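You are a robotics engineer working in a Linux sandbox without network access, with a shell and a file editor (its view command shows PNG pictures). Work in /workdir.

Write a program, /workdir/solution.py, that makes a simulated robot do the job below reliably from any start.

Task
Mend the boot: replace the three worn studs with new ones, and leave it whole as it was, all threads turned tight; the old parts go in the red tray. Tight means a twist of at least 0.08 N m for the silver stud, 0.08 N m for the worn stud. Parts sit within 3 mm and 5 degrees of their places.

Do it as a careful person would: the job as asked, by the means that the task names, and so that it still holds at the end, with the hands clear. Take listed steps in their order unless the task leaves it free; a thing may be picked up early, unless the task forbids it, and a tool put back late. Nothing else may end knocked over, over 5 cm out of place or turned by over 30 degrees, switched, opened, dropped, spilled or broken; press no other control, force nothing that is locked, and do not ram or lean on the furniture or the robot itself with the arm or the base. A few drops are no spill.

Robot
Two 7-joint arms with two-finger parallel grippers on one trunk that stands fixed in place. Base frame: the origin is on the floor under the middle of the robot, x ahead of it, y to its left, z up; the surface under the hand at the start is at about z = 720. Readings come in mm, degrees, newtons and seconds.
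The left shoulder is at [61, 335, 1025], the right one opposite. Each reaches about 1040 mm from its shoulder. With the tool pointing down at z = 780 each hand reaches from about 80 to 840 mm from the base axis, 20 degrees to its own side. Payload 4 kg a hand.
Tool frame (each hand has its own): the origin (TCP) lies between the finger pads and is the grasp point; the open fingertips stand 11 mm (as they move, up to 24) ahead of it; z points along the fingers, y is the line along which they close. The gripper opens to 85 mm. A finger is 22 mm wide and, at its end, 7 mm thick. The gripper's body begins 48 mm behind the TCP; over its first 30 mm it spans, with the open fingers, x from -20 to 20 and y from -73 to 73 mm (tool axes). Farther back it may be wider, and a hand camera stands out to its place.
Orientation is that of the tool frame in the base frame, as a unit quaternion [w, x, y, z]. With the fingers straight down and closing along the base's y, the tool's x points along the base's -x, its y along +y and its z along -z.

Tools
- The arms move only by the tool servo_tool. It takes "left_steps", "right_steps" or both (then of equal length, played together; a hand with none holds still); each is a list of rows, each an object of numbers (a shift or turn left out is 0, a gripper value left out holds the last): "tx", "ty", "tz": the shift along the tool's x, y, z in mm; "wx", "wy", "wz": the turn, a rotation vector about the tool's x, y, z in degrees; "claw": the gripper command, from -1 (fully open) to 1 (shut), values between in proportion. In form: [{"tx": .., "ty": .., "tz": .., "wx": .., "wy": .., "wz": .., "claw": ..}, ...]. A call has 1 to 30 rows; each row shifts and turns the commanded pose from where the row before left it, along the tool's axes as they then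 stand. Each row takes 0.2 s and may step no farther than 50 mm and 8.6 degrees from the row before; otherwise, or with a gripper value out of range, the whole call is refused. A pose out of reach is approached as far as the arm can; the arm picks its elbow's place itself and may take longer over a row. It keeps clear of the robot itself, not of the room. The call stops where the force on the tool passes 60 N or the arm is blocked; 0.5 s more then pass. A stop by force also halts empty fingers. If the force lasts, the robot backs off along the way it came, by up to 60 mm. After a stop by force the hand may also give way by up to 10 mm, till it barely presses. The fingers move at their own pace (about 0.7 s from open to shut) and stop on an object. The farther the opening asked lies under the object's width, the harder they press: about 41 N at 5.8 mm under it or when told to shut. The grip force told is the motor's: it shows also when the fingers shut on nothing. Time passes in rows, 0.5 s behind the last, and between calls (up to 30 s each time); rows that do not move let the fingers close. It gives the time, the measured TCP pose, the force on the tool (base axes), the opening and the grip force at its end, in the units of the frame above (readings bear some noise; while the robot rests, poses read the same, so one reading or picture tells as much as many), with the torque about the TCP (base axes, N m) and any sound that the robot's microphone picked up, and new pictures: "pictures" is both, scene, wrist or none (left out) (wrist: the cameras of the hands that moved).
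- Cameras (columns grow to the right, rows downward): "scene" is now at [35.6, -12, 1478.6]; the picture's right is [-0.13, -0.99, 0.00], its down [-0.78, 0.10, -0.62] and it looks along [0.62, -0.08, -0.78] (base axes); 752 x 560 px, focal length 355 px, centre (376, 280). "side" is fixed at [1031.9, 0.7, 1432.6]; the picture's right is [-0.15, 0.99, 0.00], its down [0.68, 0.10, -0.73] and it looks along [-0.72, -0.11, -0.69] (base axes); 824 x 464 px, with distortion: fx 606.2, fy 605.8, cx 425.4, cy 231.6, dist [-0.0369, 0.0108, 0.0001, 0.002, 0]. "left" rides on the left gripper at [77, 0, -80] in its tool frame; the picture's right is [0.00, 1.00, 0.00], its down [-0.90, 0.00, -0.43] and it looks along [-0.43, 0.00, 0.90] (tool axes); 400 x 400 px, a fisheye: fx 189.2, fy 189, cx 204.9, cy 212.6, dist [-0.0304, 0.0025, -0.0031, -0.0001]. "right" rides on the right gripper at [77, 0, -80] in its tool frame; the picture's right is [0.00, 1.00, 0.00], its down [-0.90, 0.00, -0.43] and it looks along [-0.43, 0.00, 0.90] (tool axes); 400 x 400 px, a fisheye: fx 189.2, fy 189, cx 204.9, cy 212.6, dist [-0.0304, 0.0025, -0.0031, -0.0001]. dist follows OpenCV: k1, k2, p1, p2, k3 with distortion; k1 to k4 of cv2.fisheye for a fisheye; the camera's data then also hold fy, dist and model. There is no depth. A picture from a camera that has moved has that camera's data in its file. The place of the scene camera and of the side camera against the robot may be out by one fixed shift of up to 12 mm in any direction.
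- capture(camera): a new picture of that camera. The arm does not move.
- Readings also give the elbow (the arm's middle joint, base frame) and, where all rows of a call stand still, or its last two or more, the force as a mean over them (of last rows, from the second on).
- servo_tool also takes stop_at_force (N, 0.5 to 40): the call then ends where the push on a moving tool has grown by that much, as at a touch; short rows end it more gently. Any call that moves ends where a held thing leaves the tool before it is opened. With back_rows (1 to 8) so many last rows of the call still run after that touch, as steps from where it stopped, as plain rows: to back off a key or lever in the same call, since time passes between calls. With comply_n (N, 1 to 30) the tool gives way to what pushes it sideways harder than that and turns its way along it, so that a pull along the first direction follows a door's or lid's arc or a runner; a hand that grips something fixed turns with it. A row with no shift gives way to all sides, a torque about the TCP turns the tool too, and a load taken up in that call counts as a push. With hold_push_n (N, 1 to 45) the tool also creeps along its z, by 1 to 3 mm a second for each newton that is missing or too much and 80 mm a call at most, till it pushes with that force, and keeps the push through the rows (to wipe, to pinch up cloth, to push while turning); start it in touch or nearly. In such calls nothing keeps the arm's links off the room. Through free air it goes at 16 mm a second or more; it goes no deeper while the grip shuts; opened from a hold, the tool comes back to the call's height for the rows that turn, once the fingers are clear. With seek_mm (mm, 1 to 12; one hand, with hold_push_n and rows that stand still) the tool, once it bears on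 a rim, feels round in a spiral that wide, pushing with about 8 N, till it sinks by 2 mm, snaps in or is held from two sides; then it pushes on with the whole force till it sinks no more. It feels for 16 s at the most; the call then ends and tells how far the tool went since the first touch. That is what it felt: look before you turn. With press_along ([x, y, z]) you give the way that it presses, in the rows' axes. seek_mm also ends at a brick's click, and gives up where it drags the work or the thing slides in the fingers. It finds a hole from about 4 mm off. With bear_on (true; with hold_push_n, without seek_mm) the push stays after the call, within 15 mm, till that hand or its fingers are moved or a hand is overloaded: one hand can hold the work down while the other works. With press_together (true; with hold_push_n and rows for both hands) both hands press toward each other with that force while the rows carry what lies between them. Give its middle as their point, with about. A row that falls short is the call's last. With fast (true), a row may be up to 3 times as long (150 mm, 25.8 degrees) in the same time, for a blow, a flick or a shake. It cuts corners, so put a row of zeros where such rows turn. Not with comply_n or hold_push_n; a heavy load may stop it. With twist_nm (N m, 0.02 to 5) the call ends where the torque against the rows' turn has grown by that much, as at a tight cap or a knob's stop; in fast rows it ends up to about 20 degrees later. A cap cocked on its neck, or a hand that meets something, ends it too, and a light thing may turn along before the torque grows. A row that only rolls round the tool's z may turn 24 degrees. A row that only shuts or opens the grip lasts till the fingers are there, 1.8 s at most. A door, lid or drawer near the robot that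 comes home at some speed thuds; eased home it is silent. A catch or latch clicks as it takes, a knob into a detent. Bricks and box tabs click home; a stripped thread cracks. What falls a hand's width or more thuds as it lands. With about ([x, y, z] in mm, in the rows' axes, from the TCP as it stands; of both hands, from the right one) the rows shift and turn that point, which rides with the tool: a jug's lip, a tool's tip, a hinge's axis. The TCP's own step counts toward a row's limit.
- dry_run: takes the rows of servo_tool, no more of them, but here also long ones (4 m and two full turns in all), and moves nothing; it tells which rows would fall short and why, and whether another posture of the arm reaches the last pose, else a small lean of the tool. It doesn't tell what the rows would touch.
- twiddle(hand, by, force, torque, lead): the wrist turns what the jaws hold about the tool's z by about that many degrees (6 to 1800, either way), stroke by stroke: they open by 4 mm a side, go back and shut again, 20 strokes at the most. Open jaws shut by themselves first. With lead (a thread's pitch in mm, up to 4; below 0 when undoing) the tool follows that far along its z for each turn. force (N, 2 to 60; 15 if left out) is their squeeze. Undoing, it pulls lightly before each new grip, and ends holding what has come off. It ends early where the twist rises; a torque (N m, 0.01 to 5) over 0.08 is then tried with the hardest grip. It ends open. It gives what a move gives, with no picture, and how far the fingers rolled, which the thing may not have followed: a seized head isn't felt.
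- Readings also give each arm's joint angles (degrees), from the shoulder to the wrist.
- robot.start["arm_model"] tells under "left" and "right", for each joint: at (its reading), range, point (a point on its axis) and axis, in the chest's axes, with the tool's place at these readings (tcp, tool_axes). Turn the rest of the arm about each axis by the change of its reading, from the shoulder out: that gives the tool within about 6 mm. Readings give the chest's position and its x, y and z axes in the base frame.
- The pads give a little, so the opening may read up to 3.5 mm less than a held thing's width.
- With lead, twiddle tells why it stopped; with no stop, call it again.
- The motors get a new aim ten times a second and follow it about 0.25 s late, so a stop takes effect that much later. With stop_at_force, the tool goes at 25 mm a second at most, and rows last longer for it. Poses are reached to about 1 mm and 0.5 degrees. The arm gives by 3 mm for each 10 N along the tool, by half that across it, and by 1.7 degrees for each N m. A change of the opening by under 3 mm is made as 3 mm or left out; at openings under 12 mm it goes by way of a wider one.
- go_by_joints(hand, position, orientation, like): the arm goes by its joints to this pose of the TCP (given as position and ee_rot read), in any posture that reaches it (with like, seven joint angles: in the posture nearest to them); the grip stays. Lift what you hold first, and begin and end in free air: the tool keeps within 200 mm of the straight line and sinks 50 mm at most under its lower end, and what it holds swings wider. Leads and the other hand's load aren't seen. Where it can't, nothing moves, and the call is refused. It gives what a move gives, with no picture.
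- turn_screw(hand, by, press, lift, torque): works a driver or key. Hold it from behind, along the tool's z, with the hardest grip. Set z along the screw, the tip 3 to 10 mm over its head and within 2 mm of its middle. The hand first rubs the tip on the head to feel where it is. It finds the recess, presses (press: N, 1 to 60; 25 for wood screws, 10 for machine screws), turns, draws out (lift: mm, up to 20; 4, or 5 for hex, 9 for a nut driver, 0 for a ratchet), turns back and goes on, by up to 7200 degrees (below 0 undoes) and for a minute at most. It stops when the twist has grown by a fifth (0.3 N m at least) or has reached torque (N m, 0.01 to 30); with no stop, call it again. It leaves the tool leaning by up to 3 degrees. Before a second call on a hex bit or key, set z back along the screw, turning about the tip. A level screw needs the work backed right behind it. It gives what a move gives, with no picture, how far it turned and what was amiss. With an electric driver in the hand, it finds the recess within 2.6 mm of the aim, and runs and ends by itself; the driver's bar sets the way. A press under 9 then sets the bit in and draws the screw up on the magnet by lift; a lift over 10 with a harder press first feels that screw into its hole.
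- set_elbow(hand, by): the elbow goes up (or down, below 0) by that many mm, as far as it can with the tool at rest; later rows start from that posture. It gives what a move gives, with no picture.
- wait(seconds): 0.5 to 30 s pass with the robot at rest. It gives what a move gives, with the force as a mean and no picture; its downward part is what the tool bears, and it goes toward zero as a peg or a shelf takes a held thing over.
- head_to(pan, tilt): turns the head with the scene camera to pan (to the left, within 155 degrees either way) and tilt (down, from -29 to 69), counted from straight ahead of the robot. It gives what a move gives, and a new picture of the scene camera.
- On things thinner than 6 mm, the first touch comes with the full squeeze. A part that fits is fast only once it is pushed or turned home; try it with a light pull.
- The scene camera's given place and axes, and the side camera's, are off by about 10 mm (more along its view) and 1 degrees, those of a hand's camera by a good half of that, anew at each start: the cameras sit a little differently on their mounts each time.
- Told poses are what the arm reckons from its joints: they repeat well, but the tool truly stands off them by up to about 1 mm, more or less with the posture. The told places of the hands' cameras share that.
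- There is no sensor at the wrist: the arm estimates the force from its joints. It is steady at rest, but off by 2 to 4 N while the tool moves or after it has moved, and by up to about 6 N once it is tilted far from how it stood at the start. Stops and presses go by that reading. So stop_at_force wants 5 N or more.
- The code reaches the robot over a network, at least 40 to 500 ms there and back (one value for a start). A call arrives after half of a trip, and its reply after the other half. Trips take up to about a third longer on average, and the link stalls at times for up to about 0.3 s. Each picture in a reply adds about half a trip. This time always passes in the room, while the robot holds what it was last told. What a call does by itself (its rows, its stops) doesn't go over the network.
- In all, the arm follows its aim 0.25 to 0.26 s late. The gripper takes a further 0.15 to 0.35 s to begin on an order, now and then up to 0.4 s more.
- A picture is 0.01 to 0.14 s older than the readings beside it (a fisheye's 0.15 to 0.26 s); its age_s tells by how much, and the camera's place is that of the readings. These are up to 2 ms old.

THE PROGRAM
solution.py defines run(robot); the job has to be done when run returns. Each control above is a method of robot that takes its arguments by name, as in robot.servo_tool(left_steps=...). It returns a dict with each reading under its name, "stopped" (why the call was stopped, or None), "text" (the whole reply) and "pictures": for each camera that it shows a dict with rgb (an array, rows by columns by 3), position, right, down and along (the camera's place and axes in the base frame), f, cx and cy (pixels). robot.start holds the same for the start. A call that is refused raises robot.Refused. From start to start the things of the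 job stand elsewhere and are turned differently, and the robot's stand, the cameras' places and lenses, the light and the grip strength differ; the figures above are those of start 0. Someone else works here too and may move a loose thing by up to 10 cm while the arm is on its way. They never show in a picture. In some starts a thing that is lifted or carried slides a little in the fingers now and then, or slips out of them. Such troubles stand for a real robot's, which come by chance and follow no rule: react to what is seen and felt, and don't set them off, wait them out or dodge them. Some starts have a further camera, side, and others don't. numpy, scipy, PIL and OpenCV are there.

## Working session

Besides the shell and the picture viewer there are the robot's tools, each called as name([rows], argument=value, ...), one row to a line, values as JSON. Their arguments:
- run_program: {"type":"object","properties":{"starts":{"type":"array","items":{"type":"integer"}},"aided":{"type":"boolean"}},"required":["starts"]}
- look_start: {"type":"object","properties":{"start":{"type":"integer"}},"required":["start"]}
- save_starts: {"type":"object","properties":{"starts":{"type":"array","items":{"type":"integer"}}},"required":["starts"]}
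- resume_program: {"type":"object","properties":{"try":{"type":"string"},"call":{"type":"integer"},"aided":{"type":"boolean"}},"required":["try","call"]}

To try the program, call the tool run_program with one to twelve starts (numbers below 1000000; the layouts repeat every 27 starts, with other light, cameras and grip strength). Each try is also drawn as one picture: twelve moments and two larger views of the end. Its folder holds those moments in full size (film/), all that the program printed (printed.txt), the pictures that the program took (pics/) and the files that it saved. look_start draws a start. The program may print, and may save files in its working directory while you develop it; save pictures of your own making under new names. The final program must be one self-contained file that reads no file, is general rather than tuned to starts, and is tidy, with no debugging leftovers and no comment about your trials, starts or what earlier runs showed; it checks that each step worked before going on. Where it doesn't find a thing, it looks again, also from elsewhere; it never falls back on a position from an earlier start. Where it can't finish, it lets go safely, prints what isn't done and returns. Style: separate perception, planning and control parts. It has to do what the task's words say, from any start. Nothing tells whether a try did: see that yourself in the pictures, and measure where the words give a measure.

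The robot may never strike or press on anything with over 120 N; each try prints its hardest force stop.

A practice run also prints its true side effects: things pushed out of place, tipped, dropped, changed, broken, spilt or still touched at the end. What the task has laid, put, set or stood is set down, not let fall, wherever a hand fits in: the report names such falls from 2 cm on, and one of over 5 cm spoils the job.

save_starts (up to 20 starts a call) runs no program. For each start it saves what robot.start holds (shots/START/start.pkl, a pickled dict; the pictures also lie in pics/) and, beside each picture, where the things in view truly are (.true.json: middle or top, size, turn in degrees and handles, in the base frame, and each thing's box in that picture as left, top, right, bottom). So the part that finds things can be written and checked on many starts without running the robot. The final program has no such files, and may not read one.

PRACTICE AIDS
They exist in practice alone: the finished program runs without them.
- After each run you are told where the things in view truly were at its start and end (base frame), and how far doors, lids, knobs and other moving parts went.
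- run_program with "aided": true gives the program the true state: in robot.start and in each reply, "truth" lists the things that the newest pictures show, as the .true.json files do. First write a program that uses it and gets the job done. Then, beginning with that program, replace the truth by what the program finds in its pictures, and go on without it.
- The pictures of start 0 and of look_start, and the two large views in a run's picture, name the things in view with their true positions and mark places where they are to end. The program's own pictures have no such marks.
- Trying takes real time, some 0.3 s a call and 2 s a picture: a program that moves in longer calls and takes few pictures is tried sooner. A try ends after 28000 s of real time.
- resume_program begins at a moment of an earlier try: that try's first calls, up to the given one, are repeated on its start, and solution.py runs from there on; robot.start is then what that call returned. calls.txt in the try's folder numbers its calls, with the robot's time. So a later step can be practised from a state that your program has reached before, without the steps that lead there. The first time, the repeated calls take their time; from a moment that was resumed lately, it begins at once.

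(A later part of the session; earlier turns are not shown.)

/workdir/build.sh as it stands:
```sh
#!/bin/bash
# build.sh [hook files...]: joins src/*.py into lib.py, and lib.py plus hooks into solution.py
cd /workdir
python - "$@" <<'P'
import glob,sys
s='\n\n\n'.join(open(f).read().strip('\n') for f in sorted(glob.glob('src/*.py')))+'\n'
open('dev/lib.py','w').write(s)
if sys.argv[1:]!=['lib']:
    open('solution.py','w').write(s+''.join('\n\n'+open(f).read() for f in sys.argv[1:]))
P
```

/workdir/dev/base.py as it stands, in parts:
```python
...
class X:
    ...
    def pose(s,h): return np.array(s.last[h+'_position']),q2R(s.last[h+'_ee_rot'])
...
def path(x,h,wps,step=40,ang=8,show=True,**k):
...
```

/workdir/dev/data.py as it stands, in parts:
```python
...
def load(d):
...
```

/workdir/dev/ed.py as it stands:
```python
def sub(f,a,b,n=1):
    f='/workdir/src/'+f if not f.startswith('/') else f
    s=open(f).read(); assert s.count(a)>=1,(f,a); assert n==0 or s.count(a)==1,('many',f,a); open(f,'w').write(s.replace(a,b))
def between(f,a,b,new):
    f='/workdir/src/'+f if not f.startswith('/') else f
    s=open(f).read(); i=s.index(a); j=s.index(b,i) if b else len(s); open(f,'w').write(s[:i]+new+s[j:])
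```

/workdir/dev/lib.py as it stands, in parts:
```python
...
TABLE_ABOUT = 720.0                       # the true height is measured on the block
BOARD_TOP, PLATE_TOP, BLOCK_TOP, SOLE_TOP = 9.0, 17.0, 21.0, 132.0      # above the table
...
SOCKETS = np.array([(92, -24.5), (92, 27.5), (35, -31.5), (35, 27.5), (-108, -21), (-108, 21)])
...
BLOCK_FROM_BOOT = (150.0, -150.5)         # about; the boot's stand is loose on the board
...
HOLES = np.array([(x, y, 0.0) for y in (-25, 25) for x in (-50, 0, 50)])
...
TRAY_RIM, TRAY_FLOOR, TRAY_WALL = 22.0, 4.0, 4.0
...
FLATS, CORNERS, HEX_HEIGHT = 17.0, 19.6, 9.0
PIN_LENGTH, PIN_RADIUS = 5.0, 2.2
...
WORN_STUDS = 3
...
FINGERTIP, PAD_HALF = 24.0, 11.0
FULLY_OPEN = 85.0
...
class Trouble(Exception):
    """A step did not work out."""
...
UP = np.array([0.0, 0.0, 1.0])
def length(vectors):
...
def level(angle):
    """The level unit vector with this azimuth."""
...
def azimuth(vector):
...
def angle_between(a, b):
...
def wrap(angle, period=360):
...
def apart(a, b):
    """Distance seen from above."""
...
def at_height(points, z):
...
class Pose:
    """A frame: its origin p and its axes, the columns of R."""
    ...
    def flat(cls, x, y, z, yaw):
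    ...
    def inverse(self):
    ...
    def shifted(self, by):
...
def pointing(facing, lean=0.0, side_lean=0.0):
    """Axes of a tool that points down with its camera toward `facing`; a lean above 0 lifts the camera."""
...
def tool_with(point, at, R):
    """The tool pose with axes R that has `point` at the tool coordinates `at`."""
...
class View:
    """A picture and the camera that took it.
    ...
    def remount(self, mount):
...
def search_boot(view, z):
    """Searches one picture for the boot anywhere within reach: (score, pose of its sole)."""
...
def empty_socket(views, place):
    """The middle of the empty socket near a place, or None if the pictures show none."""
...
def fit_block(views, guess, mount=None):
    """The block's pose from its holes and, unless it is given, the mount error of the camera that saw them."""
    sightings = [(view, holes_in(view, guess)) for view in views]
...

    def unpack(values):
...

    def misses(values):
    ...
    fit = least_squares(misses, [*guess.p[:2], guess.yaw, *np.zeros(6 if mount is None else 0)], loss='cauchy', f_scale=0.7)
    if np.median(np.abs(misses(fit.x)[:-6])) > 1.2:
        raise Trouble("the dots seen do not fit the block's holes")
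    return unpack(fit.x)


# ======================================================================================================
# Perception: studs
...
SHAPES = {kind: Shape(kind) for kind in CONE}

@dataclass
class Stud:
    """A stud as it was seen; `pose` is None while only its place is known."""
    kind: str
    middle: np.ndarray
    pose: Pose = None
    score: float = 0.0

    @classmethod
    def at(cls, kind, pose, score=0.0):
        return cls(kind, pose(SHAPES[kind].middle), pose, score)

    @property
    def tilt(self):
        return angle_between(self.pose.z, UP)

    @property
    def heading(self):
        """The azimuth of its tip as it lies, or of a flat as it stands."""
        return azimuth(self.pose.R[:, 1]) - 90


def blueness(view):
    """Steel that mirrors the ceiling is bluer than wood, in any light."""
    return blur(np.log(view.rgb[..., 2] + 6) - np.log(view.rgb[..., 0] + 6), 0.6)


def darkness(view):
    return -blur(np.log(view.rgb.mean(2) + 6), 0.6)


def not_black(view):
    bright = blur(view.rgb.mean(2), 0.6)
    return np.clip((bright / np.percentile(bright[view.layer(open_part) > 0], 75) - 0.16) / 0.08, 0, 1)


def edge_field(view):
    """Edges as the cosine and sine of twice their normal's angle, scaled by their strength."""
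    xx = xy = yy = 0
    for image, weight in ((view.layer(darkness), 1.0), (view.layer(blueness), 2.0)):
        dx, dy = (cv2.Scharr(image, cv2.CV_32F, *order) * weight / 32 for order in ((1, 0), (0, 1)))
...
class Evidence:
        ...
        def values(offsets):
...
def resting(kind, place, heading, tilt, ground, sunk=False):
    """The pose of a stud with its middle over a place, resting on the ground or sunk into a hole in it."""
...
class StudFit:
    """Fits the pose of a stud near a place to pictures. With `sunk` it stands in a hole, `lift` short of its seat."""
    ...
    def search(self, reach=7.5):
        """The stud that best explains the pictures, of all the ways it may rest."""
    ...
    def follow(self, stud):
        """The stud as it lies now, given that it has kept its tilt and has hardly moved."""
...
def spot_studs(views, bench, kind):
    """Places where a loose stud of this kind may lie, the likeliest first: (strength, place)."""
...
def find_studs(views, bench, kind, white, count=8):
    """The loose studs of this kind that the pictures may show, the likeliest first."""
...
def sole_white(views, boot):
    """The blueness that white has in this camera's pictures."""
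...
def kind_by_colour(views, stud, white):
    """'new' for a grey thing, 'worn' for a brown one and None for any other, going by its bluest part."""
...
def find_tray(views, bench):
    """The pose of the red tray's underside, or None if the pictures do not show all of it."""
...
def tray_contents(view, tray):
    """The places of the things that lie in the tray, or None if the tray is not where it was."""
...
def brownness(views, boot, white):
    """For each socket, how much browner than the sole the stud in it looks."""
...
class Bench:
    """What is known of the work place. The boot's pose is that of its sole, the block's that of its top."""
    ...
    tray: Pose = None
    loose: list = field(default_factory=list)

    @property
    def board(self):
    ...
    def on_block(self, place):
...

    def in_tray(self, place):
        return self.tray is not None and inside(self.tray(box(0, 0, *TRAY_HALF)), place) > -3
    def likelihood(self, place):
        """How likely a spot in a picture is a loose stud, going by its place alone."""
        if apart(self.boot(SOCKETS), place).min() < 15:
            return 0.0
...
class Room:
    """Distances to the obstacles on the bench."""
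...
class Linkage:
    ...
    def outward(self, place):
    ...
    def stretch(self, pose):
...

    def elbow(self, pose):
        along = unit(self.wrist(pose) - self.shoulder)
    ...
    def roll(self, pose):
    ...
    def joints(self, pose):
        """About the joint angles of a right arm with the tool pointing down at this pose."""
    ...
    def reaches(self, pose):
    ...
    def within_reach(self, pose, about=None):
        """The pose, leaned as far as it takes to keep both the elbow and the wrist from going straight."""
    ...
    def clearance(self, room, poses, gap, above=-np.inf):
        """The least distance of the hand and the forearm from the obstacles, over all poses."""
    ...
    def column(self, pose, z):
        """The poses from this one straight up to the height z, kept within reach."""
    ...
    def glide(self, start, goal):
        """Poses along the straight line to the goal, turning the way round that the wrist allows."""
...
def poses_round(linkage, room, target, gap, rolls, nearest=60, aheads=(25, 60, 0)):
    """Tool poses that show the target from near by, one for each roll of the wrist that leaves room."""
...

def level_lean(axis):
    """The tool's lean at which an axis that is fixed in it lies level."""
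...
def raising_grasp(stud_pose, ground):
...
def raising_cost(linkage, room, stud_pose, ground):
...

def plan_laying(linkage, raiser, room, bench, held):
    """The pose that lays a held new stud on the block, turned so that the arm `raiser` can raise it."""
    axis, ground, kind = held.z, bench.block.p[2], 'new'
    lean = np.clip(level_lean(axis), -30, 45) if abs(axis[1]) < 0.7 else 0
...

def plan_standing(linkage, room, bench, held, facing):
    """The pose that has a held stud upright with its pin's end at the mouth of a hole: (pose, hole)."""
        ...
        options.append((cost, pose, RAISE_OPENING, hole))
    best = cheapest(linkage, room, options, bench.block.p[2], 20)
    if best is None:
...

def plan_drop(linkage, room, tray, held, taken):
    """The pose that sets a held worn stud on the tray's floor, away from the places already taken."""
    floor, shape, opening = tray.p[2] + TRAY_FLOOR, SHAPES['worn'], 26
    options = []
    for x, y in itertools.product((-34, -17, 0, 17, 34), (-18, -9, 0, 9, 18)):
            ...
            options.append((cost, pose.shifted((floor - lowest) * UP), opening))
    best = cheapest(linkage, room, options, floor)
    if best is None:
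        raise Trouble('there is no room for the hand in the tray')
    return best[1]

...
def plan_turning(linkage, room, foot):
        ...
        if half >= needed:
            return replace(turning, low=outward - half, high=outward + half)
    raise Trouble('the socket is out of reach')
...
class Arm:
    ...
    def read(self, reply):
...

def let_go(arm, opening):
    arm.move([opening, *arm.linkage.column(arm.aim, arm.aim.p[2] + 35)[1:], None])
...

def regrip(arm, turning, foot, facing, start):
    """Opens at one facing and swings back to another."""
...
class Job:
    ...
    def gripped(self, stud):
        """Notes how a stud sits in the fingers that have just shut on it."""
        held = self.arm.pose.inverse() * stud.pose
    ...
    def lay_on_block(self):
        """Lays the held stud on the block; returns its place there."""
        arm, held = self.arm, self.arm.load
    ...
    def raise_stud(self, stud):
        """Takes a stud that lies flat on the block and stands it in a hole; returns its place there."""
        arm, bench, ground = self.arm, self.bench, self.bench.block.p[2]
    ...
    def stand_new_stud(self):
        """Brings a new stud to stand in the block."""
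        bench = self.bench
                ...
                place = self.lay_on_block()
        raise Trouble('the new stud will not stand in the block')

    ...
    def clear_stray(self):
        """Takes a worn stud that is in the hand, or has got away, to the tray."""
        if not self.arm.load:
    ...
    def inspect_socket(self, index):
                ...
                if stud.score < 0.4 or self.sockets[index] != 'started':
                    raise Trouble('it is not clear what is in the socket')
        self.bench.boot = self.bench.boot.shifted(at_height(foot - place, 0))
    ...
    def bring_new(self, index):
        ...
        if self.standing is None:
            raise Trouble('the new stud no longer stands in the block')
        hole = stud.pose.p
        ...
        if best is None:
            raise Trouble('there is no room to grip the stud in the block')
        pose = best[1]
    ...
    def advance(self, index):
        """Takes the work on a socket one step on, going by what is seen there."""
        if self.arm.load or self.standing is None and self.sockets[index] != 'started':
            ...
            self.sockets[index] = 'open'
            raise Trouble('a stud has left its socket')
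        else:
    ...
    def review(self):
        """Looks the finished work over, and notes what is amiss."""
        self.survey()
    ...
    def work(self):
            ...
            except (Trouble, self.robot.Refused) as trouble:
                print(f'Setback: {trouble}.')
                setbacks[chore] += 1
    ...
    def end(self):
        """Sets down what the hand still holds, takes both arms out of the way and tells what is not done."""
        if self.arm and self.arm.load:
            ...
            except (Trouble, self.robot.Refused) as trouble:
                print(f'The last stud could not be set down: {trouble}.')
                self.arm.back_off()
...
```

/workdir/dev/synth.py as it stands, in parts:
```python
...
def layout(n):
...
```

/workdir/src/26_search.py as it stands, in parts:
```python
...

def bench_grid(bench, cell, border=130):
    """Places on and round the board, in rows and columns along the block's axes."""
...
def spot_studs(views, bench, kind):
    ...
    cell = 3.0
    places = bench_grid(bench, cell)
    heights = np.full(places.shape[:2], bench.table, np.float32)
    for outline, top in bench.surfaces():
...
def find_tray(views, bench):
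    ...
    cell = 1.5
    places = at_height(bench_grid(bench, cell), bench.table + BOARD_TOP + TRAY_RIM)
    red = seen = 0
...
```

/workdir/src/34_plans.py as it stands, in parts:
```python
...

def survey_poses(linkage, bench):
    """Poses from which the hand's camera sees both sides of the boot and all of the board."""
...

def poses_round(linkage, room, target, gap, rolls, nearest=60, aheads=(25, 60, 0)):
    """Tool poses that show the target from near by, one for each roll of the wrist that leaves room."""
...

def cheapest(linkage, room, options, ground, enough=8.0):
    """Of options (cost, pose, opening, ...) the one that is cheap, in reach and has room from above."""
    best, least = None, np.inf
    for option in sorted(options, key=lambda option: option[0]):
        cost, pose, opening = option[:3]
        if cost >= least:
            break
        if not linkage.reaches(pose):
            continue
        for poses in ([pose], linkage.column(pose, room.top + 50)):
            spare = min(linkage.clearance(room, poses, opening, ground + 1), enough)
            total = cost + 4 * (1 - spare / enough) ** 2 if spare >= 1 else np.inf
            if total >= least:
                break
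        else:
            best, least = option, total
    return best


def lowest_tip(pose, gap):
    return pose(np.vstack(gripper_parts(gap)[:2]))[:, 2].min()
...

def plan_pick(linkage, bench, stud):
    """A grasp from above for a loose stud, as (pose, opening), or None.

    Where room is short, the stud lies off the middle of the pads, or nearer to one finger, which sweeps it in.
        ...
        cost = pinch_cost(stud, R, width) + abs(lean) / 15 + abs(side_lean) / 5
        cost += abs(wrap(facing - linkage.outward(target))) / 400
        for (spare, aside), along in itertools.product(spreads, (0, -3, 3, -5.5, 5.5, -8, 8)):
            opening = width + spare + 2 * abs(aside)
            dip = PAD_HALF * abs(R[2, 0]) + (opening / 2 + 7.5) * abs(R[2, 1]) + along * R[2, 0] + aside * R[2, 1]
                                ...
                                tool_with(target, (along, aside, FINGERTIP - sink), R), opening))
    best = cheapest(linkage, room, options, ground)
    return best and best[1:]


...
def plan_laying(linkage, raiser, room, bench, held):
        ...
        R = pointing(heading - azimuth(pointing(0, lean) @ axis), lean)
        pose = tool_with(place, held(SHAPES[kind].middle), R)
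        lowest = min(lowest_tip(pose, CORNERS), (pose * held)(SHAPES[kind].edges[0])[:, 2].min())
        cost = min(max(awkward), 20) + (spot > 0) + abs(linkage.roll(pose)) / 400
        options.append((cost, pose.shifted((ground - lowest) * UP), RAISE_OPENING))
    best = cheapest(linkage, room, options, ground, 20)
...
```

```bash
cd /workdir && cat > /tmp/e2.py <<'E'
import sys; sys.path.insert(0,'/workdir/dev')
from ed import *
# cheapest gives its total cost with the option
between('34_plans.py','def cheapest(','def lowest_tip','''def cheapest(linkage, room, options, ground, enough=8.0):
    """Of options (cost, pose, opening, ...) the one that is cheap, in reach and has room from above, or None."""
    best, least = None, np.inf
    for cost, pose, opening, *more in sorted(options, key=lambda option: option[0]):
        if cost >= least:
            break
        total = cost if linkage.reaches(pose) else np.inf
        for height in (pose.p[2], room.top + 50):
            if total < least:
                spare = min(linkage.clearance(room, linkage.column(pose, height), opening, ground + 1), enough)
                total = cost + 4 * (1 - spare / enough) ** 2 if spare >= 1 else np.inf
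        if total < least:
            best, least = (total, pose, opening, *more), total
    return best


''')
sub('34_plans.py','''def plan_pick(linkage, bench, stud):
    """A grasp from above for a loose stud, as (pose, opening), or None.
''','''def plan_pick(linkage, bench, stud, failed):
    """A grasp from above for a loose stud that is unlike the failed ones, as (cost, pose, opening), or None.
''')
sub('34_plans.py','''        cost += abs(wrap(facing - linkage.outward(target))) / 400
''','''        cost += abs(wrap(facing - linkage.outward(target))) / 400
        cost += sum(3 for pose in failed if apart(pose.p, target) < 30 and angle_between(pose.R[:, 0], R[:, 0]) < 25)
''')
sub('34_plans.py','''    best = cheapest(linkage, room, options, ground)
    return best and best[1:]
''','''    return cheapest(linkage, room, options, ground)
''')
sub('34_plans.py','''        pose = tool_with(place, held(SHAPES[kind].middle), R)
        lowest = min(lowest_tip(pose, CORNERS), (pose * held)(SHAPES[kind].edges[0])[:, 2].min())
        cost = min(max(awkward), 20) + (spot > 0) + abs(linkage.roll(pose)) / 400
''','''        pose = linkage.within_reach(tool_with(place + 12 * UP, held(SHAPES[kind].middle), R), place + 12 * UP)
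        lowest = min(lowest_tip(pose, RAISE_OPENING), (pose * held)(SHAPES[kind].edges[0])[:, 2].min())
        cost = min(max(awkward), 20) + (spot > 0) + abs(linkage.roll(pose)) / 400 + angle_between(pose.z, R[:, 2]) / 4
''')
between('34_plans.py','def survey_poses(','def poses_round','''def survey_poses(linkage, bench, spread=1.0):
    """Poses from which the hand's camera sees both sides of the boot and all of the board, or farther round."""
    middle = np.array([-120, 135])
    targets = bench.block(middle + spread * np.array([(-200, 140), (0, 140), (200, 115), (210, -135), (0, -135), (-200, -135)]))
    poses = [pose_to_view(linkage, at_height(target - 35 * level(linkage.outward(target)), bench.table + 310))
             for target in targets]
    return [pose for pose in poses if linkage.stretch(pose) <= REACH and length(pose.p[:2]) > 380]


''')
sub('26_search.py','def bench_grid(bench, cell, border=130):','def bench_grid(bench, cell, border):')
sub('26_search.py','places = bench_grid(bench, cell)\n','places = bench_grid(bench, cell, 260)\n')
sub('26_search.py','at_height(bench_grid(bench, cell), ','at_height(bench_grid(bench, cell, 150), ')
E
python /tmp/e2.py && ./build.sh lib && cd dev && python - <<'E'
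from synth import *
for n in (0,3,4,7,15,19,22):
    b,S=layout(n)
    for side,lk in LK.items():
        print(n,side,[len(survey_poses(lk,b,s)) for s in (1,1.6,0.6)],[int(length(p.p[:2])) for p in survey_poses(lk,b)])
E
```

```text
0 right [6, 4, 6] [739, 726, 738, 505, 451, 474]
0 left [6, 4, 6] [740, 726, 740, 511, 451, 473]
3 right [6, 5, 6] [679, 539, 462, 698, 771, 884]
3 left [4, 2, 5] [547, 466, 696, 840]
4 right [6, 4, 6] [750, 725, 725, 488, 451, 492]
4 left [6, 4, 6] [751, 725, 723, 492, 451, 488]
7 right [6, 6, 6] [776, 787, 819, 594, 515, 502]
7 left [5, 5, 6] [776, 793, 601, 522, 501]
15 right [6, 5, 6] [913, 827, 749, 502, 573, 694]
15 left [3, 3, 6] [508, 579, 694]
19 right [6, 6, 6] [727, 738, 774, 551, 470, 455]
19 left [6, 5, 6] [727, 737, 815, 559, 472, 452]
22 right [6, 5, 6] [726, 762, 818, 611, 501, 451]
22 left [5, 5, 6] [726, 774, 623, 507, 451]
```

```bash
cd /workdir && cp -r src src_v19 && rm src/50_job.py && cat > src/48_rig.py <<'E'
# ======================================================================================================
# Control: both arms, and taking the hand's camera where something is to be seen
# ======================================================================================================

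BOOT_MATCH = 0.5                    # the least score of the sole's match
SURE, SURE_ON_SOLE = 0.8, 1.4       # the least scores of a stud's fit to near pictures


class Rig:
    """The robot at the bench. It works with one arm at a time and keeps `bench` up to date."""

    def __init__(self, robot):
        self.robot = robot
        self.arms = [Arm(robot, 'right'), Arm(robot, 'left')]
        self.arm, self.bench = self.arms[0], None
        self.views, self.white = [], None       # the pictures of the last survey, and how they show white
        self.attempt = 0                        # a repeated attempt looks from other places

    # ---- the arms

    def park(self, arm):
        if not arm.parked:
            arm.rise((self.bench.table if self.bench else TABLE_ABOUT) + 260)
            place = at_height(arm.linkage.shoulder + (390, math.copysign(185, arm.linkage.shoulder[1]), 0), 1020)
            arm.swing_to(Pose(place, pointing(arm.linkage.outward(place))))
            arm.parked = True

    def nearest_arm(self, *places):
        """The arm in use if it reaches the places upright, else the one that comes nearest to that."""
        if self.arm.mount is not None and self.arm.linkage.strain(places) < REACH - 5:
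            return self.arm
        return min(self.arms, key=lambda arm: arm.linkage.strain(places) - 15 * (arm is self.arm))

    def use(self, arm):
        """Makes this the working arm, with the other out of its way and its camera measured."""
        for other in self.arms:
            if other is not arm:
                self.park(other)
        self.arm = arm
        if arm.mount is None and self.views:
            self.measure_camera([self.look_from(pose_over_boot(arm.linkage, self.bench))])

    def go(self, pose, gap=None, without=None):
        self.arm.travel(Room(self.bench, without), pose, gap)

    def hover(self, pose, height, gap=None, without=None):
        self.go(self.arm.linkage.column(pose, pose.p[2] + height)[-1], gap, without)

    # ---- taking pictures

    def look_from(self, pose, gap=None):
        self.go(pose, gap)
        return self.arm.look()

    def look_round(self, target, rolls, **how):
        """Near pictures of a place from several sides, starting with the side the wrist is turned to."""
        arm = self.arm
        rolls = np.sort(rolls)[::-1 if arm.joints[6] > 0 else 1] + (0, 35, -35)[self.attempt % 3]
        gap = None if arm.holding else 36
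        poses = poses_round(arm.linkage, Room(self.bench, target), target, gap or arm.gap, rolls, **how)
        if not poses:
            raise Trouble('there is no way to look at a place from near by')
        return [self.look_from(pose, gap) for pose in poses]

    def first_looks(self):
        """Pictures that may show the boot: from the head, turned this way and that, then from the hands."""
        yield View(self.robot.start['pictures']['scene'])
        for pan in (0, -35, 35):
            yield View(self.robot.head_to(pan=pan, tilt=50)['pictures']['scene'])
        for arm, aside in itertools.product(self.arms, (450, 150)):
            self.use(arm)
            spot = np.array([550, math.copysign(aside, arm.linkage.shoulder[1]), 1150])
            arm.move(arm.linkage.glide(arm.aim, pose_to_view(arm.linkage, spot)))
            yield arm.look()

    # ---- the bench as a whole

    def find_bench(self):
        """Finds the boot, and with it about where the rest stands."""
        for arm in self.arms:
            self.park(arm)
        for view in self.first_looks():
            score, boot = search_boot(view, TABLE_ABOUT + SOLE_TOP)
            if score > BOOT_MATCH:
                self.bench = Bench.about(boot)
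                self.use(self.nearest_arm(self.bench.block.p))
                score, boot = search_boot(self.look_from(pose_over_boot(self.arm.linkage, self.bench)), boot.p[2])
                if score > BOOT_MATCH:
                    self.bench = Bench.about(boot)
                    return
                self.park(self.arm)
        raise Trouble('the boot is not to be seen')

    def measure_camera(self, far_views):
        """Finds the error of the working hand's camera from the block's holes; returns all pictures used."""
        arm, bench = self.arm, self.bench
        views = far_views + self.look_round(bench.block.p, (-120, -40, 40, 120), nearest=85)
        bench.block, mount = fit_block(views, bench.block)
        if not self.views:
            rise = self.feel_block(views) - bench.block.p[2]
            bench.table, bench.boot = bench.table + rise, bench.boot.shifted(rise * UP)
            bench.block, mount = fit_block(views, bench.block.shifted(rise * UP))
        arm.mount, arm.white = mount, sole_white(far_views, bench.boot)
        return views

    def feel_block(self, views):
        """The height of the block's top, found by touching a bare part of it with the fingertips."""
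        arm = self.arm
        things = [place for strength, place in spot_studs(views, self.bench, 'new') if strength > 0.15]
        pose, opening = plan_touch(arm.linkage, self.bench, things, arm.joints[6])
        self.go(pose.shifted(30 * UP), opening)
        touch_down(arm, pose, early=14, late=20)
        height = lowest_tip(arm.pose, arm.gap) - 0.2
        arm.rise(arm.pose.p[2] + 35)
        return height

    def survey(self):
        """Looks over the whole board, and notes where the boot, the block and the tray are."""
        arm, bench = self.arm, self.bench
        views = [self.look_from(pose_over_boot(arm.linkage, bench), None if arm.holding else FULLY_OPEN)]
        for spread in (1.0, (1.6, 0.6)[self.attempt % 2])[:1 + (self.attempt > 1)]:
            views += [self.look_from(pose) for pose in survey_poses(arm.linkage, bench, spread)]
        if arm.mount is None:
            views = self.measure_camera(views)
        score, boot = search_boot(views[0], bench.boot.p[2])
        if score < BOOT_MATCH:
            raise Trouble('the boot is not to be seen')
        bench.boot = boot
        bench.block = fit_block(views, bench.block, arm.mount)[0]
        bench.tray = find_tray(views, bench) or bench.tray
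        self.views, self.white = views, arm.white

    # ---- single things

    def examine(self, kind, place):
        """The loose stud at a place, seen from near by."""
        bench = self.bench
        views = self.look_round(place, (-55, 55) if bench.on_block(place) else (-100, 0, 100))
        if bench.on_block(place):
            bench.block = fit_block(views, bench.block, self.arm.mount)[0]
        stud = fit_loose_stud(views, kind, place, bench)
        bench.forget(place)
        if stud.score < SURE or kind_by_colour(views, stud, self.arm.white) != kind:
            raise Trouble(f'the {kind} stud is not where it was seen')
        bench.loose.append(stud)
        return stud

    def still_there(self, stud):
        """The stud as the hand sees it from where it hovers."""
        now = StudFit([self.arm.look()], stud.kind, stud.middle, self.bench).follow(stud)
        if now.score < 0.55 * stud.score or apart(now.middle, stud.middle) > 3.5:
            raise Trouble('the stud is no longer where it was')
        return now

    def look_in_tray(self):
        """Notes anew where the tray stands, and returns the places of what lies in it."""
        bench = self.bench
        if bench.tray is None:
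            raise Trouble('the red tray is not to be seen')
        view, = self.look_round(bench.tray.p + TRAY_RIM * UP, (0,), nearest=85, aheads=(85, 110))
        tray = find_tray([view], bench)
        taken = tray and tray_contents(view, tray)
        if taken is None:
            raise Trouble('the tray is no longer where it was')
        bench.tray = tray
        bench.loose = [stud for stud in bench.loose if not bench.in_tray(stud.middle)] + [Stud('worn', at) for at in taken]
        return taken

    def check_tray(self):
        if tray_contents(self.arm.look(), self.bench.tray) is None:
            raise Trouble('the tray is no longer where it was')

    def inspect_socket(self, index):
        """Looks at a socket from near by and notes its place. Returns the stud in it, or None if it is empty."""
        bench = self.bench
        place = bench.socket(index)
        views = self.look_round(place + 5 * UP, (-60, 60), nearest=55)
        stud, foot = None, empty_socket(views, place)
        if foot is None:
            stud = fit_seated_stud(views, 'worn', place, bench, 4.5)
            foot = stud.pose.p
            if stud.score < SURE_ON_SOLE or kind_by_colour(views, stud, self.arm.white) != 'worn':
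                stud, foot = fit_seated_stud(views, 'new', place, bench, 1.5), place
                if stud.score < 0.4:
                    raise Trouble('it is not clear what is in the socket')
        bench.boot = bench.boot.shifted(at_height(foot - place, 0))
        return stud
E
cat > src/50_job.py <<'E'
# ======================================================================================================
# The job
# ======================================================================================================

BROWN = 0.12        # the least brownness of a worn stud in the sole
PATIENCE = 9        # the most setbacks in one chore


class Job:
    """The steps of the job, what is left of it, and what to do after a setback."""

    def __init__(self, robot):
        self.rig = Rig(robot)
        self.sockets = {}           # for each socket with a worn stud at first: 'worn', 'open', 'started' or 'done'
        self.strays = 0             # how many worn studs are neither in the boot nor in the tray
        self.standing = None        # where a new stud stands in the block
        self.candidates = []        # the loose new studs that the last survey may show
        self.tried = []             # the places of the studs that were gone for
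        self.failed_grasps = []

    @property
    def arm(self):
        return self.rig.arm

    @property
    def bench(self):
        return self.rig.bench

    # ---- loose studs

    def take_stock(self):
        rig = self.rig
        rig.survey()
        self.bench.vacant = [index for index, state in self.sockets.items() if state == 'open']
        self.candidates = find_studs(rig.views, self.bench, 'new', rig.white)
        self.bench.loose = [stud for stud in self.candidates[:WORN_STUDS + 1] if stud.score > SURE]

    def next_of(self, candidates, kind):
        """Takes the likeliest stud off a list, but for those that were gone for in vain; returns its place."""
        if not candidates:
            raise Trouble(f'no loose {kind} stud is to be seen')
        tries = [sum(apart(stud.middle, place) < 12 for place in self.tried) for stud in candidates]
        self.tried.append(candidates.pop(np.argmin(tries)).middle)
        return self.tried[-1]

    def gripped(self, stud):
        """Notes how a stud sits in the fingers that have just shut on it."""
        held = self.arm.pose.inverse() * stud.pose
        self.arm.load = Stud.at(stud.kind, held.shifted((0, -held(SHAPES[stud.kind].middle)[1], 0)))
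        self.bench.forget(stud.middle)

    def pick(self, stud, bound_for):
        """Grips a loose stud, with the arm that has the best grasp and can take it where it is bound."""
        plans = {arm: plan_pick(arm.linkage, self.bench, stud, self.failed_grasps) for arm in self.rig.arms
                 if arm is self.arm or arm.linkage.strain([bound_for]) < REACH + 50}
        arm = min(plans, key=lambda arm: plans[arm][0] + 2 * (arm is not self.arm) if plans[arm] else np.inf)
        if not plans[arm]:
            raise Trouble('there is no room to grip the stud')
        _, pose, opening = plans[arm]
        self.rig.use(arm)
        self.failed_grasps.append(pose)
        self.rig.hover(pose, 30, opening, stud.middle)
        self.rig.still_there(stud)
        descend(arm, pose)
        take(arm)
        self.failed_grasps.pop()
        self.gripped(stud)

    def lay_on_block(self):
        """Lays the held stud on the block; returns its place there."""
        arm, held, bench = self.arm, self.arm.load, self.bench
        raiser = min(self.rig.arms, key=lambda arm: arm.linkage.strain([bench.block.p]))
        pose = plan_laying(arm.linkage, raiser.linkage, bench, held.pose)
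        self.rig.hover(pose, 25)
        touch_down(arm, pose)
        check_held(arm)
        place = arm.pose(held.middle)
        let_go(arm, RAISE_OPENING)
        return place

    def raise_stud(self, stud):
        """Takes a stud that lies flat on the block and stands it in a hole; returns its place there."""
        rig, arm, ground = self.rig, self.arm, self.bench.block.p[2]
        rig.go(raising_grasp(stud.pose, ground).shifted(25 * UP), RAISE_OPENING, stud.middle)
        stud = rig.still_there(stud)
        rise = skim_down(arm, raising_grasp(stud.pose, ground))
        take(arm)
        self.gripped(Stud.at('new', resting('new', stud.middle, azimuth(-arm.pose.z), 90, ground + rise)))
        arm.rise(arm.pose.p[2] + 30)
        check_held(arm)
        pose, hole = plan_standing(arm.linkage, self.bench, arm.load.pose, azimuth(arm.pose.z))
        rig.go(pose.shifted(20 * UP))
        stand_in_hole(arm, pose)
        return hole + 6 * UP

    def stand_new_stud(self):
        """Brings a new stud to stand in the block."""
        rig, bench = self.rig, self.bench
        place = self.lay_on_block() if self.arm.load else self.next_of(self.candidates, 'new')
        for _ in range(6):
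            rig.use(rig.nearest_arm(place, bench.block.p))
            stud = rig.examine('new', place)
            if bench.in_hole(stud):
                self.standing = stud.middle
                return
            raisers = [arm for arm in rig.arms if can_raise(arm.linkage, bench, stud)]
            if raisers:
                rig.use(min(raisers, key=lambda arm: arm.linkage.strain([place])))
                place = self.raise_stud(stud)
            else:
                self.pick(stud, bench.block.p)
                place = self.lay_on_block()
        raise Trouble('the new stud will not stand in the block')

    def put_in_tray(self):
        rig, arm = self.rig, self.arm
        pose, opening = plan_drop(arm.linkage, self.bench, arm.load.pose, rig.look_in_tray())
        rig.hover(pose, 40)
        rig.check_tray()
        arm.move([pose.shifted(30 * UP), None])
        touch_down(arm, pose)
        check_held(arm)
        rig.check_tray()
        let_go(arm, opening)
        self.strays -= 1

    def count_strays(self):
        taken_out = sum(state != 'worn' for state in self.sockets.values())
        self.strays = max(taken_out - len(self.rig.look_in_tray()), 0)

    def clear_stray(self):
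        """Takes a worn stud that is in the hand, or has got away, to the tray."""
        rig, bench = self.rig, self.bench
        if not self.arm.load:
            self.count_strays()
            if not self.strays:
                return
            studs = find_studs(rig.views, bench, 'worn', rig.white)
            place = self.next_of([stud for stud in studs if not bench.in_tray(stud.middle)], 'worn')
            rig.use(rig.nearest_arm(place, bench.tray.p))
            self.pick(rig.examine('worn', place), bench.tray.p)
        self.put_in_tray()

    # ---- the sockets

    def reach_stud(self, turning, stud, way):
        """Brings the open fingers round the stud in a socket; returns their facing."""
        facing = turning.first(stud.heading + 90, way)
        self.rig.hover(turning.grip(facing), 30, turning.OPENING, turning.foot)
        descend(self.arm, turning.grip(facing))
        return facing

    def remove_worn(self, index, turning, stud):
        unscrew(self.arm, turning, self.reach_stud(turning, stud, 1))
        self.arm.load = turning.stud_at_mouth('worn')
        self.sockets[index] = 'open'
        self.strays += 1
        self.put_in_tray()

    def bring_new(self, index, turning):
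        """Takes the stud that stands in the block and starts it in a socket; returns the fingers' facing."""
        rig, arm, grip_height = self.rig, self.arm, 1.5
        place, self.standing = self.standing, None
        stud = rig.examine('new', place)
        if not self.bench.in_hole(stud):
            raise Trouble('the new stud no longer stands in the block')
        pose, opening = plan_lifting(arm.linkage, self.bench, stud, turning, grip_height)
        rig.go(pose.shifted(30 * UP), opening, stud.middle)
        descend(arm, pose)
        take(arm, most=FLATS + 1)
        self.gripped(stud)
        rig.hover(turning.grip(turning.high), 40)
        rig.go(turning.grip(turning.high, grip_height + PIN_LENGTH + SLIDE + 4), without=turning.foot)
        self.sockets[index] = 'started'
        return start_thread(arm, turning, grip_height)

    def resume_new(self, turning, stud):
        """Sees to it that the new stud left in a socket sits in the thread; returns the fingers' facing."""
        arm = self.arm
        facing = self.reach_stud(turning, stud, -1)
        take(arm)
        if not comes_free(arm, turning, facing):
            return facing
        arm.load = turning.stud_at_mouth('new')
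        self.rig.go(turning.grip(turning.high, SLIDE + 6), without=turning.foot)
        return start_thread(arm, turning, 2.5 - PIN_LENGTH)

    def advance(self, index):
        """Takes the work on a socket one step on, going by what is seen there."""
        rig, bench, state = self.rig, self.bench, self.sockets[index]
        if self.arm.load or self.standing is None and state != 'started':
            self.stand_new_stud()
        places = [bench.socket(index) + 10 * UP, bench.block.p]
        if state == 'worn' and bench.tray:
            places.append(bench.tray.p)
        rig.use(rig.nearest_arm(*places))
        stud = rig.inspect_socket(index)
        turning = plan_turning(self.arm.linkage, bench, bench.socket(index))
        if stud and stud.kind == 'worn':
            self.remove_worn(index, turning, stud)
        elif stud and state == 'worn':
            raise Trouble('it is not clear what is in the socket')
        elif not stud and (state == 'worn' or self.standing is None):
            self.strays += state == 'worn'
            self.sockets[index] = 'open'
            raise Trouble('a stud has left its socket')
        else:
            facing = self.resume_new(turning, stud) if stud else self.bring_new(index, turning)
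            self.arm.load = None
            tighten(self.arm, turning, facing)
            self.arm.rise(self.arm.pose.p[2] + 35)
            self.sockets[index] = 'done'

    # ---- the whole

    def begin(self):
        """Finds the things, and the sockets with worn studs, the nearest first."""
        self.rig.find_bench()
        self.take_stock()
        worn = np.argsort(brownness(self.rig.views, self.bench.boot, self.rig.white))[-WORN_STUDS:].tolist()
        self.sockets = dict.fromkeys(sorted(worn, key=lambda index: self.arm.linkage.strain([self.bench.socket(index)])), 'worn')

    def review(self):
        """Looks the finished work over, and notes what is amiss."""
        self.take_stock()
        for index in np.flatnonzero(brownness(self.rig.views, self.bench.boot, self.rig.white) > BROWN).tolist():
            self.sockets[index] = 'worn'
        self.count_strays()

    def chores(self):
        """What is left to do: 'begin', 'stray', or sockets by their index. What is in the hand comes first."""
        if not self.sockets:
            return ['begin']
        sockets = [index for index, state in self.sockets.items() if state != 'done']
        if self.arm.load:
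            return ['stray'] if self.arm.load.kind == 'worn' else sockets
        return ['stray'] * bool(self.strays) + sockets

    def recover(self, chore):
        """Gets the hand clear after a setback and looks again; with a stud in it, only every other time."""
        self.arm.back_off()
        if not self.arm.load:
            self.rig.park(self.arm)
        if chore not in ('begin', 'review') and not (self.arm.load and self.rig.attempt % 2):
            self.take_stock()

    def work(self):
        """Does chore after chore, and turns to another one where setbacks pile up."""
        steps = {'begin': self.begin, 'review': self.review, 'stray': self.clear_stray}
        setbacks, upset, reviewed = Counter(), False, False
        while self.chores() or not reviewed:
            chore = min(self.chores() or ['review'], key=lambda chore: setbacks[chore] // 3)
            if setbacks[chore] >= PATIENCE:
                break
            self.rig.attempt = setbacks[chore]
            try:
                if upset:
                    upset = False
                    self.recover(chore)
                    continue
                steps.get(chore, functools.partial(self.advance, chore))()
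                reviewed = chore == 'review'
            except Exception as trouble:
                print(f'Setback: {trouble}.')
                setbacks[chore] += 1
                upset = True

    def end(self):
        """Sets down what the hand still holds, takes both arms out of the way and tells what is not done."""
        try:
            if not self.arm.parked:
                self.arm.back_off()
            if self.arm.load:
                self.lay_on_block()
        except Exception as trouble:
            print(f'The last stud could not be set down: {trouble}.')
        for arm in self.rig.arms:
            self.rig.park(arm)
        if not self.sockets:
            print('Not done: the things were not found, so no stud is changed.')
        for index, state in self.sockets.items():
            if state != 'done':
                print(f'Not done: socket {index + 1} has no tight new stud.')
        if self.strays:
            print(f'Not done: worn studs missing from the tray: {self.strays}.')


def run(robot):
    job = Job(robot)
    job.work()
    job.end()
E
cat > /tmp/e3.py <<'E'
import sys,re; sys.path.insert(0,'/workdir/dev')
from ed import *
# bench
sub('30_room.py','''    loose: list = field(default_factory=list)

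''','''    loose: list = field(default_factory=list)       # the studs that lie about
    vacant: list = field(default_factory=list)      # the sockets without a stud

    @classmethod
    def about(cls, boot):
        """The bench as it may be expected round a boot."""
        return cls(boot.p[2] - SOLE_TOP, boot, boot * Pose.flat(*BLOCK_FROM_BOOT, BLOCK_TOP - SOLE_TOP, 0))

    def socket(self, index):
        return self.boot(SOCKETS[index])

    def forget(self, place):
        self.loose = [stud for stud in self.loose if apart(stud.middle, place) > 15]

''')
sub('30_room.py','''    def in_tray(self, place):''','''    def in_hole(self, stud):
        return stud.tilt < 10 and apart(self.block(HOLES), stud.middle).min() < 0.5

    def in_tray(self, place):''')
sub('30_room.py','if apart(self.boot(SOCKETS), place).min() < 15:','if apart(self.boot(np.delete(SOCKETS, self.vacant, axis=0)), place).min() < 15:')
sub('30_room.py','''    def elbow(self, pose):''','''    def strain(self, places):
        """The stretch that it takes to have the fingertips at all of these places with the hand upright."""
        return max(self.stretch(Pose(place + FINGERTIP * UP, pointing(0))) for place in places)

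    def elbow(self, pose):''')
# fits
open('/workdir/src/24_stud.py','a').write('''

def fit_loose_stud(views, kind, place, bench):
    """The stud that lies near a place, or stands in one of the block's holes there."""
    stud = StudFit(views, kind, place, bench).search(9)
    hole = min(bench.block(HOLES), key=lambda hole: apart(hole, stud.middle))
    if apart(hole, stud.middle) < 9:
        sunk = StudFit(views, kind, hole + 6 * UP, bench, sunk=True).search(1.5)
        if apart(hole, sunk.middle) < 2.5 and sunk.score > stud.score - 0.1:
            return Stud.at(kind, Pose(hole, sunk.pose.R), sunk.score)
    return stud


def fit_seated_stud(views, kind, socket, bench, reach):
    """The stud that stands in a socket, at any depth of its thread."""
    return max((StudFit(views, kind, socket + (5 + lift) * UP, bench, sunk=True, lift=lift).search(reach)
                for lift in (0, 2.3, 4.6)), key=lambda stud: stud.score)
''')
sub('22_boot.py','''    """The block's pose from its holes and, unless it is given, the mount error of the camera that saw them."""''','''    """The block's pose from its holes, and the mount error of the camera that saw them, unless that is given.

    The views are left with that mount error.
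    """''')
sub('22_boot.py','''    if np.median(np.abs(misses(fit.x)[:-6])) > 1.2:
        raise Trouble("the dots seen do not fit the block's holes")
    return unpack(fit.x)''','''    if np.median(np.abs(misses(fit.x)[:-6])) > 1.2:
        raise Trouble("the dots seen do not fit the block's holes")
    block, error = unpack(fit.x)
    for view in views:
        view.remount(error)
    return block, error''')
# plans
sub('34_plans.py','def survey_poses(','''def pose_over_boot(linkage, bench):
    return pose_to_view(linkage, at_height(bench.boot.p - 60 * level(linkage.outward(bench.boot.p)), bench.table + 360))


def survey_poses(''')
sub('34_plans.py','def level_lean(axis):','''def plan_touch(linkage, bench, things, roll):
    """The pose with the fingertips on the block, away from the things on it: (pose, opening)."""
    spot = max(bench.block([(0, 0), (-30, 0), (30, 0)]), key=lambda at: min([40] + [apart(at, thing) for thing in things]))
    options = []
    for turn in range(-120, 121, 30):
        pose = Pose(spot + FINGERTIP * UP, pointing(linkage.outward(spot) + turn))
        options.append((abs(turn - roll) / 400, linkage.within_reach(pose, spot), 14))
    best = cheapest(linkage, Room(bench), options, spot[2], 30)
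    if best is None:
        raise Trouble('there is no room on the block')
    return best[1:]


def level_lean(axis):''')
sub('34_plans.py','''def plan_laying(linkage, raiser, room, bench, held):''','''def can_raise(linkage, bench, stud):
    return (bench.on_block(stud.middle) and abs(stud.tilt - 90) < 10
            and raising_cost(linkage, Room(bench, stud.middle), stud.pose, bench.block.p[2]) < 4)


def plan_laying(linkage, raiser, bench, held):''')
sub('34_plans.py',"axis, ground, kind = held.z, bench.block.p[2], 'new'","room, axis, ground, kind = Room(bench), held.z, bench.block.p[2], 'new'")
sub('34_plans.py','def plan_standing(linkage, room, bench, held, facing):','def plan_standing(linkage, bench, held, facing):')
sub('34_plans.py','best = cheapest(linkage, room, options, bench.block.p[2], 20)','best = cheapest(linkage, Room(bench), options, bench.block.p[2], 20)')
sub('34_plans.py','''def plan_drop(linkage, room, tray, held, taken):
    """The pose that sets a held worn stud on the tray's floor, away from the places already taken."""
    floor, shape, opening = tray.p[2] + TRAY_FLOOR, SHAPES['worn'], 26
''','''def plan_drop(linkage, bench, held, taken):
    """The pose that sets a held worn stud on the tray's floor, away from the places taken: (pose, opening)."""
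    tray, floor, shape, opening = bench.tray, bench.tray.p[2] + TRAY_FLOOR, SHAPES['worn'], 26
''')
sub('34_plans.py','''    best = cheapest(linkage, room, options, floor)
    if best is None:
        raise Trouble('there is no room for the hand in the tray')
    return best[1]''','''    best = cheapest(linkage, Room(bench), options, floor)
    if best is None:
        raise Trouble('there is no room for the hand in the tray')
    return best[1:]''')
between('34_plans.py','@dataclass\nclass Turning',None,'''@dataclass
class Turning:
    """How a hand turns the upright stud whose axis goes through `foot`.

    The hand keeps its lean, faces between `low` and `high`, and has the stud at `offset` along the tool's x.
    """
    foot: np.ndarray
    lean: float
    offset: float
    low: float = 0.0
    high: float = 0.0
    OPENING = 25.0

    def grip(self, facing, height=2.0):
        """The grasp with the fingertips `height` above the foot."""
        rise = height + (self.offset + PAD_HALF) * math.sin(math.radians(self.lean))
        return tool_with(self.foot + rise * UP, (self.offset, 0, FINGERTIP), pointing(facing, self.lean))

    def arc(self, start, end, height=2.0):
        count = max(1, math.ceil(abs(end - start) / (8 if self.lean else 12) - 1e-6))
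        return [self.grip(facing, height) for facing in np.linspace(start, end, count + 1)[1:]]

    def stud_at_mouth(self, kind):
        """In tool axes, the stud that is gripped at the sole while it stands at the mouth of its thread."""
        return Stud.at(kind, self.grip(0).inverse() * Pose.flat(*self.foot + (PIN_LENGTH - 0.5) * UP, 90))

    def first(self, flats, way):
        """The facing at which a stroke starts, lined up with flats that are gripped at the facing `flats`."""
        return self.low + (flats - self.low + 1e-6) % 60 if way > 0 else self.high - (self.high - flats + 1e-6) % 60


def plan_turning(linkage, bench, foot):
    """The most upright way to turn the stud at `foot` in long enough strokes."""
    room, outward = Room(bench, foot), linkage.outward(foot)
    for lean, needed in ((0, 120), (12, 90), (20, 60), (28, 60), (28, 30)):
        turning = Turning(foot, lean, -4.0 if lean else 0.0)

        def free(turn):
            poses = [turning.grip(outward + side * turn, 10) for side in (-1, 1)]
            return all(map(linkage.reaches, poses)) and linkage.clearance(room, poses, turning.OPENING, foot[2] + 20) > 5

        half = 30 * len(list(itertools.takewhile(free, range(30, 151, 30))))
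        if half >= needed:
            return replace(turning, low=outward - half, high=outward + half)
    raise Trouble('the socket is out of reach')


def plan_lifting(linkage, bench, stud, turning, height):
    """The grasp on a stud that stands in the block that suits its turning later on: (pose, opening)."""
    at_hole = replace(turning, foot=stud.pose.p)
    options = [(abs(wrap(facing - turning.high)) / 400, at_hole.grip(facing, height), 30)
               for facing in stud.heading + np.arange(30, 360, 60)]
    best = cheapest(linkage, Room(bench, stud.middle), options, stud.pose.p[2], 15)
    if best is None:
        raise Trouble('there is no room to grip the stud in the block')
    return best[1:]
''')
# skills: the foot rides in Turning
f='/workdir/src/44_skills.py'; s=open(f).read()
s=s.replace('turning, foot, ','turning, ').replace('(foot, ','(')
s=s.replace('def let_go(arm, opening):','''def skim_down(arm, pose):
    """Brings the fingertips just over the top that they should nearly touch at this pose; returns how much higher."""
    arm.settle(pose.shifted(22 * UP))
    rise = touch_down(arm, pose, early=4) + 0.8
    if abs(rise) > 3:
        raise Trouble('the fingers met something on the way down')
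    arm.move([pose.shifted(rise * UP), None])
    arm.settle(pose.shifted(rise * UP))
    return rise


def let_go(arm, opening):''')
open(f,'w').write(s)
E
python /tmp/e3.py && ./build.sh lib && grep -n "foot" src/44_skills.py; python -m pyflakes dev/lib.py 2>&1 | head
```

```text
python3.13: No module named pyflakes
```

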